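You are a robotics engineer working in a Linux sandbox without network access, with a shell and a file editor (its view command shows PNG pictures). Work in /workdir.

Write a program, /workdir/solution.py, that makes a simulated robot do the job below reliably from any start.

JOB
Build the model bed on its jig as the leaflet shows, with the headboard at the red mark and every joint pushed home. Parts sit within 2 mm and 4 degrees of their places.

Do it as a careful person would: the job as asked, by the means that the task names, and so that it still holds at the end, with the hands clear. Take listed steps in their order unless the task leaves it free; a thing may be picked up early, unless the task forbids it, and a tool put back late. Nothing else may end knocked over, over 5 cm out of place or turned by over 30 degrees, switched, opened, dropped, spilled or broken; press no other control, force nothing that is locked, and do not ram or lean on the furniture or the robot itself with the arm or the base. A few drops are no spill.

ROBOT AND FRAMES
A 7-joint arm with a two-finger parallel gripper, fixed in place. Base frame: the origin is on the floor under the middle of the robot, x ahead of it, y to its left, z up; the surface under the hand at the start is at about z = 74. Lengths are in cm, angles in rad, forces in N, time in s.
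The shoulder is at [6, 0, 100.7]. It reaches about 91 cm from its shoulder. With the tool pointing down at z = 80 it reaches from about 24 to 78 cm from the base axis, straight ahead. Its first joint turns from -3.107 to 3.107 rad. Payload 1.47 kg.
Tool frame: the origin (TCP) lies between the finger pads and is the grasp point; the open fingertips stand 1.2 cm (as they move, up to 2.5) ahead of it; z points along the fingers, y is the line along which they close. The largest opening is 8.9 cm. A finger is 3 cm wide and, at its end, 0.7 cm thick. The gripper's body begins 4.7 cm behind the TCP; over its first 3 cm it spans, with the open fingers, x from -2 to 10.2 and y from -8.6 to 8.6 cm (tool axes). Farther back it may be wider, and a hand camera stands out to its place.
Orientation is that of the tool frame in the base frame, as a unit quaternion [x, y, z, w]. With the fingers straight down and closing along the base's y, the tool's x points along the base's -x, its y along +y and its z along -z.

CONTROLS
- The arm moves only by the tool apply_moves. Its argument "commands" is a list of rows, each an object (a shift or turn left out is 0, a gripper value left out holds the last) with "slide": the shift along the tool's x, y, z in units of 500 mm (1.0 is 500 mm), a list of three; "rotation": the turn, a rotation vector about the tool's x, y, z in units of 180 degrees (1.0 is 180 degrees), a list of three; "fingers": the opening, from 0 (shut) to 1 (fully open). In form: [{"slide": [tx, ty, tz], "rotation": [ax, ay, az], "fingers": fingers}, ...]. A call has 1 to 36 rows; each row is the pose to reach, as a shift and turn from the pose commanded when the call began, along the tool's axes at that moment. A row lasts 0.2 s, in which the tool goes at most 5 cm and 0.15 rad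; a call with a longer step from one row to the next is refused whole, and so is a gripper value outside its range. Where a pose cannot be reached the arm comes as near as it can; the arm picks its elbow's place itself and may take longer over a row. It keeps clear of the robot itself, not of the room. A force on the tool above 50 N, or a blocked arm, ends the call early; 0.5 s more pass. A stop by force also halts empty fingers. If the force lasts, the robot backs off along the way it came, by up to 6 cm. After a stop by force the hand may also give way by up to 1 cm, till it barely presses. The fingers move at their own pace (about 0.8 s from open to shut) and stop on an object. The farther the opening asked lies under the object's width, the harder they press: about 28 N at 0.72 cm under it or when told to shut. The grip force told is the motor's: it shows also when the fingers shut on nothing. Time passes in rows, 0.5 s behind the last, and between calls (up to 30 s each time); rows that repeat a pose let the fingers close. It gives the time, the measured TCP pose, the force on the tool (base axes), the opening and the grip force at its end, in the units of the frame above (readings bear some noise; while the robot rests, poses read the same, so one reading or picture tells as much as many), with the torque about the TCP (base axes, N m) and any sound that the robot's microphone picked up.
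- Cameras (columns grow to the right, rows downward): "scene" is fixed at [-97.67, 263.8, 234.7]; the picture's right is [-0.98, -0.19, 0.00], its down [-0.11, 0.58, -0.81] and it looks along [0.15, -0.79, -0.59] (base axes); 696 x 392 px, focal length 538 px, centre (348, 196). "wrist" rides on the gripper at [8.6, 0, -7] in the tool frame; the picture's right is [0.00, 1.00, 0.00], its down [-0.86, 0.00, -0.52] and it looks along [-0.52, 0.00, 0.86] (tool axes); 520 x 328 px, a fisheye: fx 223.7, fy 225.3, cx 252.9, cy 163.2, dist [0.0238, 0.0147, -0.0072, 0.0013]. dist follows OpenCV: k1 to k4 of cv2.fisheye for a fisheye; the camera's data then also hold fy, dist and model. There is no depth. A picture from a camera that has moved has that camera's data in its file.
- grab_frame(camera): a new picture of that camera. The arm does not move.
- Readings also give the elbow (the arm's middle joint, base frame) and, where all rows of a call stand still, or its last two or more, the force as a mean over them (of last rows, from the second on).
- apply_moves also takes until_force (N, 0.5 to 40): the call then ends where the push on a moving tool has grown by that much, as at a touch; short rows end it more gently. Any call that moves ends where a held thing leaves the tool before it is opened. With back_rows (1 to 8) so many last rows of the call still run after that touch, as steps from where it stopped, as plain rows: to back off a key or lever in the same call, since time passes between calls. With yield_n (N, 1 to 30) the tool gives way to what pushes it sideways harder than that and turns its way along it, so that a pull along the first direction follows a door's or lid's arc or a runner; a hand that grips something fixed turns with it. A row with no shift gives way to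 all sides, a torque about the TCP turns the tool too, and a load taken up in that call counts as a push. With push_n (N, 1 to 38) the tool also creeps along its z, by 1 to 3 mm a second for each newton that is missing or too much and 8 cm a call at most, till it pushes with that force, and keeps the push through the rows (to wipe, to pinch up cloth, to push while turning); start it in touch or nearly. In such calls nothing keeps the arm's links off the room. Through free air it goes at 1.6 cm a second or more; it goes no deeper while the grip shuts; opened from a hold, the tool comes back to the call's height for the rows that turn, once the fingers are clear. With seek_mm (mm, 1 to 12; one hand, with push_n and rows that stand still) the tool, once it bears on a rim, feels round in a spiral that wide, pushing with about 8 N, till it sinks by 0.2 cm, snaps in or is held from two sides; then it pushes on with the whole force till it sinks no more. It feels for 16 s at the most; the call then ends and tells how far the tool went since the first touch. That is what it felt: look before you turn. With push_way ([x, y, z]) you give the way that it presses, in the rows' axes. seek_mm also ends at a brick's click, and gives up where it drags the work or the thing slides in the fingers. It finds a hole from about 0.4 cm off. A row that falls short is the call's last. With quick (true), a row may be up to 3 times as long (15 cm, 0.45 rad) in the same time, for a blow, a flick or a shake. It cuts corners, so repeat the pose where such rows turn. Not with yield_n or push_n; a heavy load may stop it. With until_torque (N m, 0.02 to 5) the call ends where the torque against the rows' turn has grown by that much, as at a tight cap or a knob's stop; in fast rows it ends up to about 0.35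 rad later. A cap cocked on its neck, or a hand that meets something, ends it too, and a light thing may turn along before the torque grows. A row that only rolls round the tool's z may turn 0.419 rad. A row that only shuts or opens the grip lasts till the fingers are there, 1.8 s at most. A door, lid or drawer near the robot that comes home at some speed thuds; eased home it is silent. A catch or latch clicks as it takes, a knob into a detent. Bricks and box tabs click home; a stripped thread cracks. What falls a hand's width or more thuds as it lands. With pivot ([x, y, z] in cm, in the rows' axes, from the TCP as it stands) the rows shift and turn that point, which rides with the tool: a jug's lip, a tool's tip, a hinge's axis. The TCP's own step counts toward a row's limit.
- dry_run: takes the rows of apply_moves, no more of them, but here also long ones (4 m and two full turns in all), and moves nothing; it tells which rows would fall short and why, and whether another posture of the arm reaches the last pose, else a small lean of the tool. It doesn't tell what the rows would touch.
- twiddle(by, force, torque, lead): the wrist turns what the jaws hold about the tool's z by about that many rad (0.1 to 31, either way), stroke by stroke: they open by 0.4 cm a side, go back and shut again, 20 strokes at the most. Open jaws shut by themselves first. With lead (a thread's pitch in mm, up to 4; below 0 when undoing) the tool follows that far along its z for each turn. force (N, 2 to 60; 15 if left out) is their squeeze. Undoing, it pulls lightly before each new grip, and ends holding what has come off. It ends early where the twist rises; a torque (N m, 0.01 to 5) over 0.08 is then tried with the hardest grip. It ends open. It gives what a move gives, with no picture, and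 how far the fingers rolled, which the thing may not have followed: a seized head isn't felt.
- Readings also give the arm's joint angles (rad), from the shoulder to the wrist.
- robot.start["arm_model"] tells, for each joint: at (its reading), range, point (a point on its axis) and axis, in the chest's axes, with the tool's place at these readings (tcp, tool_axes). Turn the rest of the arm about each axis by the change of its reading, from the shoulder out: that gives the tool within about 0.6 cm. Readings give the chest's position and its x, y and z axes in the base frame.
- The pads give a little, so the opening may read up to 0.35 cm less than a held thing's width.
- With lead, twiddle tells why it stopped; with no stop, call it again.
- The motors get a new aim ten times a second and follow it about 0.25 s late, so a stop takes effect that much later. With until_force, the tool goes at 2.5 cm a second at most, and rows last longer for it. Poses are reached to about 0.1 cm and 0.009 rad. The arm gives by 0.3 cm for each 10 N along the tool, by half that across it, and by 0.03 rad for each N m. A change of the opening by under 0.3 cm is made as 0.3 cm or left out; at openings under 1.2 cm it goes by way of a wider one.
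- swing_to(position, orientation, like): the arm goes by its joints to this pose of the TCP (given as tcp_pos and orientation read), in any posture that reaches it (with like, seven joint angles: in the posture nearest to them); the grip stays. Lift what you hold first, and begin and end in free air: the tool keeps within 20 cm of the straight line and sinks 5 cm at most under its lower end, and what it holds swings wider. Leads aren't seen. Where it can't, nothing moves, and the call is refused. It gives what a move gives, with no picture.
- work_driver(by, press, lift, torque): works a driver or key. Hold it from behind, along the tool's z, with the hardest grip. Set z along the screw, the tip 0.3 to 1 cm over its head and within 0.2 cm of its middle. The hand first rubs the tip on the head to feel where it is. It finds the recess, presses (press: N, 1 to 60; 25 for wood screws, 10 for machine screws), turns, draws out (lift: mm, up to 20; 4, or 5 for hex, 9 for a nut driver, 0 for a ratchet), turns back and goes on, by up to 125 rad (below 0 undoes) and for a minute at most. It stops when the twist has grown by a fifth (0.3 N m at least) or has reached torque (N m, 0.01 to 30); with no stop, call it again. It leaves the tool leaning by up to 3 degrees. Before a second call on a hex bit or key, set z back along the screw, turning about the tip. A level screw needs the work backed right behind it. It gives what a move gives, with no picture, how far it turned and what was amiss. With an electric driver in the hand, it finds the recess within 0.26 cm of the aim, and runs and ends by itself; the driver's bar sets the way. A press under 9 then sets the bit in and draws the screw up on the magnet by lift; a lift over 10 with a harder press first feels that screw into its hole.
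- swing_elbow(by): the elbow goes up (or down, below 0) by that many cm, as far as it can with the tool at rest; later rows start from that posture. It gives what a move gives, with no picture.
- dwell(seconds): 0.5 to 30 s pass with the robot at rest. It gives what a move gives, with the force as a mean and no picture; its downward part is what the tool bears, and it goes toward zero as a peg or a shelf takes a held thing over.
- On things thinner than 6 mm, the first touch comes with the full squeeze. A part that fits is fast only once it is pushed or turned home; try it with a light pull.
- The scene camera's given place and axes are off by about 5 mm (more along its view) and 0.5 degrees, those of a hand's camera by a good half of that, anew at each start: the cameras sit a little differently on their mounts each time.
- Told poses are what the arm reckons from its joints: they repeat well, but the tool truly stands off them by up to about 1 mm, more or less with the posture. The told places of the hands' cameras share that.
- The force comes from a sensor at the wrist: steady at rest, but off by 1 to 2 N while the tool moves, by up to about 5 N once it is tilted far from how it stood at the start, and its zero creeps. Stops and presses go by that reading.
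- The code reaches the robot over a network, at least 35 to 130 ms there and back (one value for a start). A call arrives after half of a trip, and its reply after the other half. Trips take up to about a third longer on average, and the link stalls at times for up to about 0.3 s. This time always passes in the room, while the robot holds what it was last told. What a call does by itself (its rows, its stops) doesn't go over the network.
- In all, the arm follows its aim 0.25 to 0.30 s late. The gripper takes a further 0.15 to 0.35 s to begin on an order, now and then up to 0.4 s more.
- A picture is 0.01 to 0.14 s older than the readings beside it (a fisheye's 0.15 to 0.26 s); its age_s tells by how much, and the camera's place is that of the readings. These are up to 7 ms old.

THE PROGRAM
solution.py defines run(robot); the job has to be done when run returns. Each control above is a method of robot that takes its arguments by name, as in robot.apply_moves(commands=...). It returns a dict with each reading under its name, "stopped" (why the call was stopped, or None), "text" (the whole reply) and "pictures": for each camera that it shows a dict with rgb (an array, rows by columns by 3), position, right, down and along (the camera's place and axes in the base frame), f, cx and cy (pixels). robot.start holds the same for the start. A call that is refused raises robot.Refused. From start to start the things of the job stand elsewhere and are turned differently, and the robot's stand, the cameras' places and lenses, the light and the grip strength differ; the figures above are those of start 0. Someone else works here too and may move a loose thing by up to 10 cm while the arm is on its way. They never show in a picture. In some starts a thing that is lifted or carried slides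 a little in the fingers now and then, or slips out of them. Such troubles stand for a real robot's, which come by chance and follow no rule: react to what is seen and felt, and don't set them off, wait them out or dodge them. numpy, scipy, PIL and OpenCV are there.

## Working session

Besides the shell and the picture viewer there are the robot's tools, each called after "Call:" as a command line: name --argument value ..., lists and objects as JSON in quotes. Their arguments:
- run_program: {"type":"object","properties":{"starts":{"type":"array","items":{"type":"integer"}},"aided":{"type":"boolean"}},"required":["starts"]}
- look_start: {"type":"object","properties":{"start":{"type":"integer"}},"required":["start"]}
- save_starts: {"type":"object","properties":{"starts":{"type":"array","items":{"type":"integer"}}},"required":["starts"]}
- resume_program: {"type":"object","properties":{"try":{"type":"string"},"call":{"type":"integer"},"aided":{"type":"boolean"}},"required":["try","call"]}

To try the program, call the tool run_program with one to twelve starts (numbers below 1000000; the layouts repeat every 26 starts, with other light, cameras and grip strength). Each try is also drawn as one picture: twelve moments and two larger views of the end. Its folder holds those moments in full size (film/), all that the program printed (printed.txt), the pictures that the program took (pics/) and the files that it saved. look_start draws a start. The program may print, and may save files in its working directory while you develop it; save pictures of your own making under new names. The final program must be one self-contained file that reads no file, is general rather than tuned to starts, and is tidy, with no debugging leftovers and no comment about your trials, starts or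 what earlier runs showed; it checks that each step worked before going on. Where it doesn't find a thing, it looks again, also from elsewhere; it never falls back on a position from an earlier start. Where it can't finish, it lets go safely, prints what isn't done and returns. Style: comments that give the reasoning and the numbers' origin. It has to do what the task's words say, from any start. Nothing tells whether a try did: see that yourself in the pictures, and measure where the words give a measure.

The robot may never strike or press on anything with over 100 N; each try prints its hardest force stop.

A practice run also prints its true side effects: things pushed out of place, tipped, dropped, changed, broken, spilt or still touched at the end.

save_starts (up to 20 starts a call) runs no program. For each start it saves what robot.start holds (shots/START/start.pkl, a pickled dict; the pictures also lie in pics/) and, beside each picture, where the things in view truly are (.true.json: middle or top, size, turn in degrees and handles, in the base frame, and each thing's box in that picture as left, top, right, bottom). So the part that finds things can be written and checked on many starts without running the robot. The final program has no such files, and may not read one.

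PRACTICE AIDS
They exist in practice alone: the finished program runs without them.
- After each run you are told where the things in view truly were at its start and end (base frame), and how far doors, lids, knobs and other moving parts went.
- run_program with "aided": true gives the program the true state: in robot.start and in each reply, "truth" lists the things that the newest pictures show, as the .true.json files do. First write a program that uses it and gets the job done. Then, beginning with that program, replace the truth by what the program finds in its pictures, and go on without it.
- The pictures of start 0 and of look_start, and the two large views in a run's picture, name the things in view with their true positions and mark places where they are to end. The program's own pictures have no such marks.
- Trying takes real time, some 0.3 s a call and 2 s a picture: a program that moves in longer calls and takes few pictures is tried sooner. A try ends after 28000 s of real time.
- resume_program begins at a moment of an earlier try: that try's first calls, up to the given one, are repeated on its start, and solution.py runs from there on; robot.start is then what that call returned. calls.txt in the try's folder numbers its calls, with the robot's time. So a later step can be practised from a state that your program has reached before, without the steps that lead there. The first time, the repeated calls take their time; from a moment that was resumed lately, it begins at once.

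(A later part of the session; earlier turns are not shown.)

```bash
cd /workdir; ls; ls dev dev/src; wc -l dev/src/*.py
```

```text
dev
pics
runs
shots
solution.py
start0
dev:
a.png
b.png
cam.py
ck.py
common.py
dbg.py
dims.pkl
dims.py
ev.sh
final.sh
fit0.py
found0.pkl
found1.pkl
found2.pkl
found3.pkl
found4.pkl
found5.pkl
found6.pkl
found7.pkl
found8.pkl
found9.pkl
kin.py
lay.png
layouts.py
lib0.py
lint.py
mk.sh
mkres.py
o1.txt
o2.txt
post.py
room0.npz
room1.npz
room2.npz
room3.npz
room4.npz
room5.npz
room6.npz
room7.npz
room8.npz
room9.npz
sn.py
sol_020.py
src
src_012
src_021
src_022
src_023
src_026
src_027
src_028
src_030
src_031
src_038
src_039
state.py
sv.py
t.py
t.tmp.py
t2.py
t3.py
t4.py
t5.py
t6.py
t_em.py
t_fa.py
t_fc.py
t_fetch.py
t_j6.py
t_lay.py
t_leaf.py
t_meas.py
t_near.py
t_onend.py
t_pitch.py
t_rec.py
t_res.py
t_see.py
t_sim.py
t_sp.py
t_sv.py
t_sv2.py
vw.py
x_drag.py
x_feel.py
x_j.py
x_r.py
x_run.py
x_stress.py
x_survey.py
x_top.py
zoom.py

dev/src:
10_geom.py
20_parts.py
30_vision.py
35_find.py
37_space.py
40_arm.py
45_room.py
50_plan.py
60_build.py
70_run.py
    79 dev/src/10_geom.py
   197 dev/src/20_parts.py
   204 dev/src/30_vision.py
   231 dev/src/35_find.py
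   123 dev/src/37_space.py
   171 dev/src/40_arm.py
    97 dev/src/45_room.py
   291 dev/src/50_plan.py
   611 dev/src/60_build.py
    12 dev/src/70_run.py
  2016 total
```

```bash
cd /workdir; cat dev/src/50_plan.py
```

```text
# ----------------------------------------------------------------------------------------------
# Choosing grips and paths
# ----------------------------------------------------------------------------------------------

# part: the part's pose, turned by one of its symmetries; hold: the tool's pose in that frame;
# goal: the lay-by to take the part to, or None for its seat
Grip = collections.namedtuple("Grip", "cost part hold width opening goal")
LOOK_HEIGHT = 7.0       # from this far above its grip, the camera has a part's ends in view
WIDEST = 6.0            # leaves the fingers 1.4 cm a side
ELBOW_ROOM = 7.0        # what a leaning hand needs beside a part
TALL = 12.0             # only a long part on its end stands higher, and it topples at a touch
STOP_COST = 2.2         # a stop at a lay-by is about as bad as seating a part with a lean of 0.4 rad


@functools.lru_cache(None)
def grip_table(kind):
    """The grips tried on a part, as arrays in its frame: cost, tool pose and width. Leaning the
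    tool between the faces, or gripping off centre, brings far places within reach; leaning one
    way to take and the other way to put down turns a part over."""
    shape, rows = SHAPES[kind], []
    for axes in QUARTER_TURNS:
        block = frame(axes, shape.centre)       # x along the pads, y across them, z up
        length, width, height = shape.extent(inverse(block))
        if width > WIDEST:
            continue
        spots = [x for x in np.arange(-9, 10) * 1.5 if x == 0 or abs(x) < length / 2 - 0.9]
        depths = {min(d, height - 0.2) for d in ((3.2, 2.2) if length < 4 else (2.0, 1.5, 1.1, 0.65))}
        # A slide along the pads shows only on an edge that runs across the top of the part.
        edges = carry(inverse(block), shape.points[np.abs(shape.tangents @ axes[:, 0]) < 0.5])
        marks = edges[edges[:, 2] > height / 2 - 0.01, 0]
        pads = np.stack(np.meshgrid(np.arange(-1.35, 1.5, 0.3), (0.05 - width / 2, width / 2 - 0.05),
                                    tip_reach(width) - np.arange(0.15, 3, 0.3)), -1)
        for lean in np.arange(-6, 8) * 0.15:
            tool = tool_pose((0, 0, 0), 0, lean) @ shift(z=-tip_reach(width))
            for along, depth in itertools.product(spots, depths):
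                # The pads' lowest corner goes to the depth, and the middle of their hold on the spot.
                hold = block @ shift(along + 0.9 * np.sin(lean), 0, height / 2 - depth + 1.5 * abs(np.sin(lean))) @ tool
                area = shape.solid(carry(hold, pads)).sum((1, 2)).min() * 0.3 ** 2
                # The picture ends 9.4 cm from an upright tool.
                blind = not ((marks > along - 1) & (marks < along + 9.4 + 8 * lean)).any()
                if area > 0.3:
                    cost = (along / 5) ** 2 + (max(depths) - depth) / 2 + 1.5 * blind + 0.2 / area
                    rows.append((cost, hold, width))
    return [np.array(column) for column in zip(*rows)]


def turns_needed(shape, pose):
    """How many quarter turns between the fingers it takes to bring a part upright."""
    if max((pose @ symmetry)[2, 2] for symmetry in shape.symmetries) > 0.7:
        return 0
    up = np.abs(pose[2, :3]).argmax()
    return 1 if up < 2 and shape.size[1 - up] <= WIDEST else 2


def way_out(thing, tool):
    """The way up from a grip that keeps to the plane of the pads, and how far along it the
    fingertips are 1 cm clear of the part."""
    way = unit((0, 0, 1) - tool[2, 1] * tool[:3, 1])
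    tips = carry(tool, [(-1.5, 0, tip_reach(0)), (1.5, 0, tip_reach(0))])
    return way, (thing.corners() @ way).max() + 1 - (tips @ way).min()


class Planner:
    """Chooses how to take each part, and the ways through the air, from the arm model and the room's map."""

    def __init__(self, arm, room, jig):
        self.arm, self.kinematics, self.room, self.jig = arm, arm.kinematics, room, jig

    def outward(self, pose, by):
        """The pose, shifted level and away from the shoulder."""
        bearing = self.kinematics.bearing(pose[:3, 3])
        return shift(by * np.cos(bearing), by * np.sin(bearing)) @ pose

    def strain(self, tools, rise):
        """The cost of tool poses that are come at from so far above. Upright is best: the push
        then runs along the fingers. So are a wrist near its middle and an arm not quite stretched."""
        raised = tools.copy()
        raised[..., 2, 3] += rise
        spare = np.minimum(self.kinematics.spare(tools), self.kinematics.spare(raised))
        tilt, swivel = np.arccos(-tools[..., 2, 2].clip(-1, 1)), np.abs(self.kinematics.swivel(tools))
        cost = 4 * tilt ** 2 + 0.03 * swivel ** 4 + 0.2 * np.maximum(0, 2.5 - spare) ** 2
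        return np.where((spare < 0.3) | (tilt > 1.1) | (swivel > 2.6), np.inf, cost)

    def clear(self, heights, tool, opening, margin=0.15):
        """Whether the hand has room there. The margin covers the millimetre to which poses are reached."""
        return self.room.headroom(heights, carry(tool, hand_points(round(opening, 1), margin))) > 0.05

    def reachable(self, heights, tool):
        """Whether the arm gets there with its forearm, 5 cm thick each way, clear as well. The
        wrist (joint 6) may straighten only where the distance asks for it."""
        joints = self.kinematics.solve(tool)
        if joints is None or joints[5] < (0.2 if self.kinematics.spare(tool) > 12 else -0.4):
            return False
        elbow, wrist = self.kinematics.forward(joints)[2][[3, 5]]
        forearm = np.linspace(elbow, wrist, 8)[:, None] + lattice((-5, -5, -5), (5, 5, 5), 1)
        return self.room.headroom(heights, forearm.reshape(-1, 3)) > 0

    def grips(self, thing, heights, goals, rise=2, care=1):
        """For each goal that allows one, the easiest grip that takes the thing there. The strain
        at the goal counts care times."""
        def strain(pose, tools, least):
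            # The fingertips, under 3 cm below the TCP, come down from 1 cm above the part.
            top = thing.at(pose).corners()[:, 2].max()
            return self.strain(tools, np.maximum(least, top + 4 - tools[..., 2, 3]))

        costs, holds, widths = grip_table(thing.kind)
        costs = costs + strain(thing.pose, thing.pose @ holds, LOOK_HEIGHT)
        costs, holds, widths = (column[costs < np.inf] for column in (costs, holds, widths))
        tools = thing.pose @ holds
        for failed, symmetry in itertools.product(thing.failed_holds, thing.shape.symmetries):
            costs += np.maximum(0, 3 - np.linalg.norm((holds - symmetry @ failed)[:, :3, 3], axis=1) / 2)

        @functools.lru_cache(None)
        def play(k):
            """The most that the fingers can open beyond the part, or 0 if the hand has no room."""
            most = 0
            for spare in (0.5, 0.9, 1.6):
                hand = carry(tools[k], hand_points(round(widths[k] + spare, 1), 0))
                if not self.clear(heights, tools[k], widths[k] + spare) or thing.distance(hand).min() < 0.2:
                    break
                most = spare
            return most if most and self.reachable(heights, tools[k]) else 0

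        for goal in goals:
            ends = np.array([goal @ symmetry @ holds for symmetry in thing.shape.symmetries])
            totals, best = costs + care * strain(goal, ends, rise), None
            for s, k in np.argwhere(totals < np.inf)[totals[totals < np.inf].argsort()]:
                if best and best.cost <= totals[s, k]:
                    break
                if not (play(k) and self.clear(heights, ends[s, k], widths[k] + 0.6)):
                    continue
                cost = totals[s, k] + 0.15 / play(k) ** 2
                if (not best or cost < best.cost) and self.reachable(heights, ends[s, k]):
                    symmetry = thing.shape.symmetries[s]
                    best = Grip(cost, thing.pose @ inverse(symmetry), symmetry @ holds[k],
                                widths[k], widths[k] + play(k), goal)
            if best:
                yield best

    def lay_bys(self, shape, heights, most_turns):
        """Free places near the jig to put a part down, those farthest from everything first."""
        free = (heights <= self.room.bench) & self.room.used
        space = cv2.distanceTransform(free.astype(np.uint8), cv2.DIST_L2, 3) * self.room.CELL
        spots = np.array([(x, y, 0) for x in range(-28, 9, 2) for y in range(-28, 29, 2)]) + self.jig.centre
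        places = []
        for attitude, yaw in itertools.product(shape.attitudes, (0, np.pi / 4)):
            if turns_needed(shape, attitude) == most_turns:
                extent = shape.extent(attitude)
                pose = turn(z=yaw) @ attitude
                outline = carry(turn(z=yaw), lattice(-extent / 2 * (1, 1, 0), extent / 2 * (1, 1, 0), 1.5))
                room = self.room.read(space, spots[:, None] + outline).min(1)
                if extent[2] > TALL:
                    room *= self.harmless_fall(heights, spots, extent[2] * turn(z=yaw)[:3, extent.argmin()])
                while room.max() > 1.5:
                    x, y, _ = spots[room.argmax()]
                    places.append((room.max(), shift(x, y, self.room.bench + extent[2] / 2) @ pose))
                    room[np.hypot(*(spots[:, :2] - (x, y)).T) < 10] = 0
        return [pose for _, pose in sorted(places, key=lambda place: -place[0])]

    def harmless_fall(self, heights, spots, reach):
        """A part on its end tips over at 0.04 rad the thin way, which even opening fingers can bring
        about. Says for each spot whether it would then lie on the bench, off the jig and on nothing
        higher than a rail. Its middle slides out to 0.6 of its length, so 0.7 has to be bench."""
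        lines = spots[:, None] + np.outer(np.linspace(-1, 1, 41), reach)
        clear = (self.room.read(heights, lines) < self.room.bench + 3) & (self.jig.distance(lines) > 1)
        return clear.all(1) & self.room.read(self.room.used, lines[:, 6:-6]).all(1)

    def first_grip(self, thing, heights, step, most_stops=3):
        """The first grip of the easiest way to the step's seat, with the cost of the whole way.
        A part that is far off, or lies the wrong way up, is put down and taken again on the way."""
        best = next(self.grips(thing, heights, [self.jig.pose @ step.seat], step.entry + 2, care=2), None)
        best = best and best._replace(goal=None)
        for stops in range(1, most_stops + 1):
            if best and best.cost < STOP_COST * stops:
                break
            ways = []
            # The last of three stops is upright and the one before on end; the first only brings it near.
            places = self.lay_bys(thing.shape, heights, stops - 1)[:96]
            for grip in itertools.islice(self.grips(thing, heights, places), 24 // stops):
                onward = self.first_grip(thing.at(grip.goal), heights, step, stops - 1)
                if onward:
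                    ways.append(grip._replace(cost=STOP_COST + grip.cost / 4 + onward.cost))
                if len(ways) == 8 // stops:
                    break
            best = min(ways + [best] * bool(best), key=lambda way: way.cost, default=None)
        return best

    def clearing(self, thing, loose, scene):
        """For a part that is hemmed in: the nearest loose neighbour that can be taken well away
        from it, and the grip for that. None if there is none."""
        edges = carry(thing.pose, thing.shape.points)
        for other in sorted(loose, key=lambda other: other.distance(edges).min()):
            if other is not thing and other.distance(edges).min() < ELBOW_ROOM:
                heights = self.room.heights([rest for rest in scene if rest is not other])
                places = self.lay_bys(other.shape, heights, turns_needed(other.shape, other.pose))
                places = [place for place in places if other.at(place).distance(edges).min() > ELBOW_ROOM]
                grip = next(self.grips(other, heights, places[:32]), None)
                if grip:
                    return other, grip
        return None

    def drag(self, thing, heights):
        """For a part that is out of reach or too close to something: the tool pose that presses
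        on it with a corner of the shut fingers, and the way to slide it. None if there is none."""
        shape, up = thing.shape, np.abs(thing.pose[2, :3]).argmax()
        top = thing.centre + thing.pose[:3, up] * np.sign(thing.pose[2, up]) * shape.size[up] / 2
        length = shape.size.max() * (up != shape.size.argmax())
        presses = [shift(*(top + along * length * thing.lengthwise))
                   @ tool_pose((0, 0, 0), self.kinematics.bearing(top) + yaw, lean) @ shift(1.5, 0, -tip_reach(0))
                   for lean in (0.45, 0.75, 1.05) for along in (0, -0.2, 0.2, -0.4, 0.4)
                   for yaw in (0, -0.6, 0.6, -1.2, 1.2, -1.8, 1.8)]
        presses = [tool for tool in presses if self.strain(tool, 2) < np.inf and self.clear(heights, tool, 0)
                   and self.reachable(heights, tool)]
        core = carry(thing.pose, lattice(shape.low + 0.15, shape.high - 0.15, 0.5))
        places = np.array([place[:3, 3] for place in self.lay_bys(shape, heights, 0)[:8]] or [self.jig.centre])

        def remoteness(point):
            return np.linalg.norm((places - point)[:, :2], axis=1).min()

        ways, present = [], next(self.grips(thing, heights, [thing.pose]), None)
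        heading = np.arctan2(*thing.pose[1::-1, (up + 1) % 3])
        for angle in heading + np.arange(24) * np.pi / 12:
            along = np.array([np.cos(angle), np.sin(angle), 0])
            # With a friction of 0.6 on the bench, a part tips once this ratio passes 0.8.
            tipping = (shape.size[up] * np.abs(along @ thing.pose[:3, :3]) / shape.size).max()
            tools = presses
            for first, last in itertools.pairwise((0, 1.5, 3, 5, 8, 12, 17)):
                shifts = [shift(*(by * along)) for by in np.arange(last, first, -0.5)]
                there = thing.at(shifts[0] @ thing.pose)
                on_bench = self.room.read(self.room.used, there.centre[None]) or along @ (self.jig.centre - top) > 0
                if not on_bench or any(self.room.headroom(heights, carry(step, core)) < -0.2 for step in shifts):
                    break
                tools = [tool for tool in tools if self.strain(shifts[0] @ tool, 2) < np.inf
                         and all(self.clear(heights, step @ tool, 0) for step in shifts[::3])]
                if not tools:
                    break
                grip = next(self.grips(there, heights, [there.pose]), None)
                # If no one drag frees the part, it is at least brought nearer to an open place.
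                nearer = remoteness(there.centre) < remoteness(top) - 1
                if (grip and grip.cost < present.cost - 1) if present else (grip or nearer):
                    cost = grip.cost + last / 4 if grip else 20 + remoteness(there.centre)
                    ways.append((cost + 30 * max(0, tipping - 0.55), tools[0], last * along))
        return min(ways, key=lambda way: way[0])[1:] if ways else None

    def within_reach(self, pose):
        """The pose, drawn in towards the shoulder as far as it has to be."""
        for _ in range(60):
            if self.kinematics.spare(pose) > 0.3:
                break
            pose = self.outward(pose, -0.5)
        return pose

    def vantage(self, tool, things):
        """The tool pose, drawn in till it can be reached with the open hand well clear of everything."""
        heights = cv2.dilate(self.room.heights(things), np.ones((41, 41)))
        tool = self.within_reach(tool)
        while self.room.headroom(heights, carry(tool, mitten(FULL_OPENING))) < 2:
            tool = self.within_reach(shift(z=1) @ self.outward(tool, -0.7))
        return tool

    def path(self, goal, things, body, least, margin):
        """Poses that take the body (points in the tool frame) up, across and down to the goal. The
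        way across keeps the margin from all things and from the least height, but runs no higher
        than it has to: a part that slips then has only a short way to fall."""
        heights = np.maximum(cv2.dilate(self.room.heights(things), np.ones((15 * margin | 1,) * 2)), least)
        start = self.arm.aim
        straight = [start] + self.arm.line(start, goal, 3)
        bow = np.sin(np.linspace(0, np.pi, len(straight)))

        def lifted(pose, level):
            return self.within_reach(shift(z=level - pose[2, 3]) @ pose)

        ways = []
        for pull in (0, 8, 16):     # a bow towards the robot leads round what stands at the back
            across = [self.outward(pose, -pull * share) for pose, share in zip(straight, bow)]
            levels = np.full(len(across), min(start[2, 3], goal[2, 3]))
            levels[[0, -1]] = start[2, 3], goal[2, 3]
            # The arm cuts corners by about one row, so a pose needs the room of its neighbours too.
            steps = np.abs(np.subtract.outer(*[np.arange(len(across))] * 2))
            for _ in range(40):
                smooth = (levels - 3 * np.maximum(steps - 1, 0)).max(1)
                poses = [lifted(pose, level) for pose, level in zip(across, smooth)]
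                short = np.array([margin - self.room.headroom(heights, carry(pose, body)) for pose in poses])
                if short.max() < 0.01:
                    ways.append((smooth.max() + pull / 2, poses))
                    break
                levels = np.where(short > 0, smooth + np.minimum(short, 2), levels)
        if not ways:
            raise Trouble("no free path")
        poses = min(ways, key=lambda way: way[0])[1]
        return poses[:1] + poses + poses[-1:] + [goal]
```

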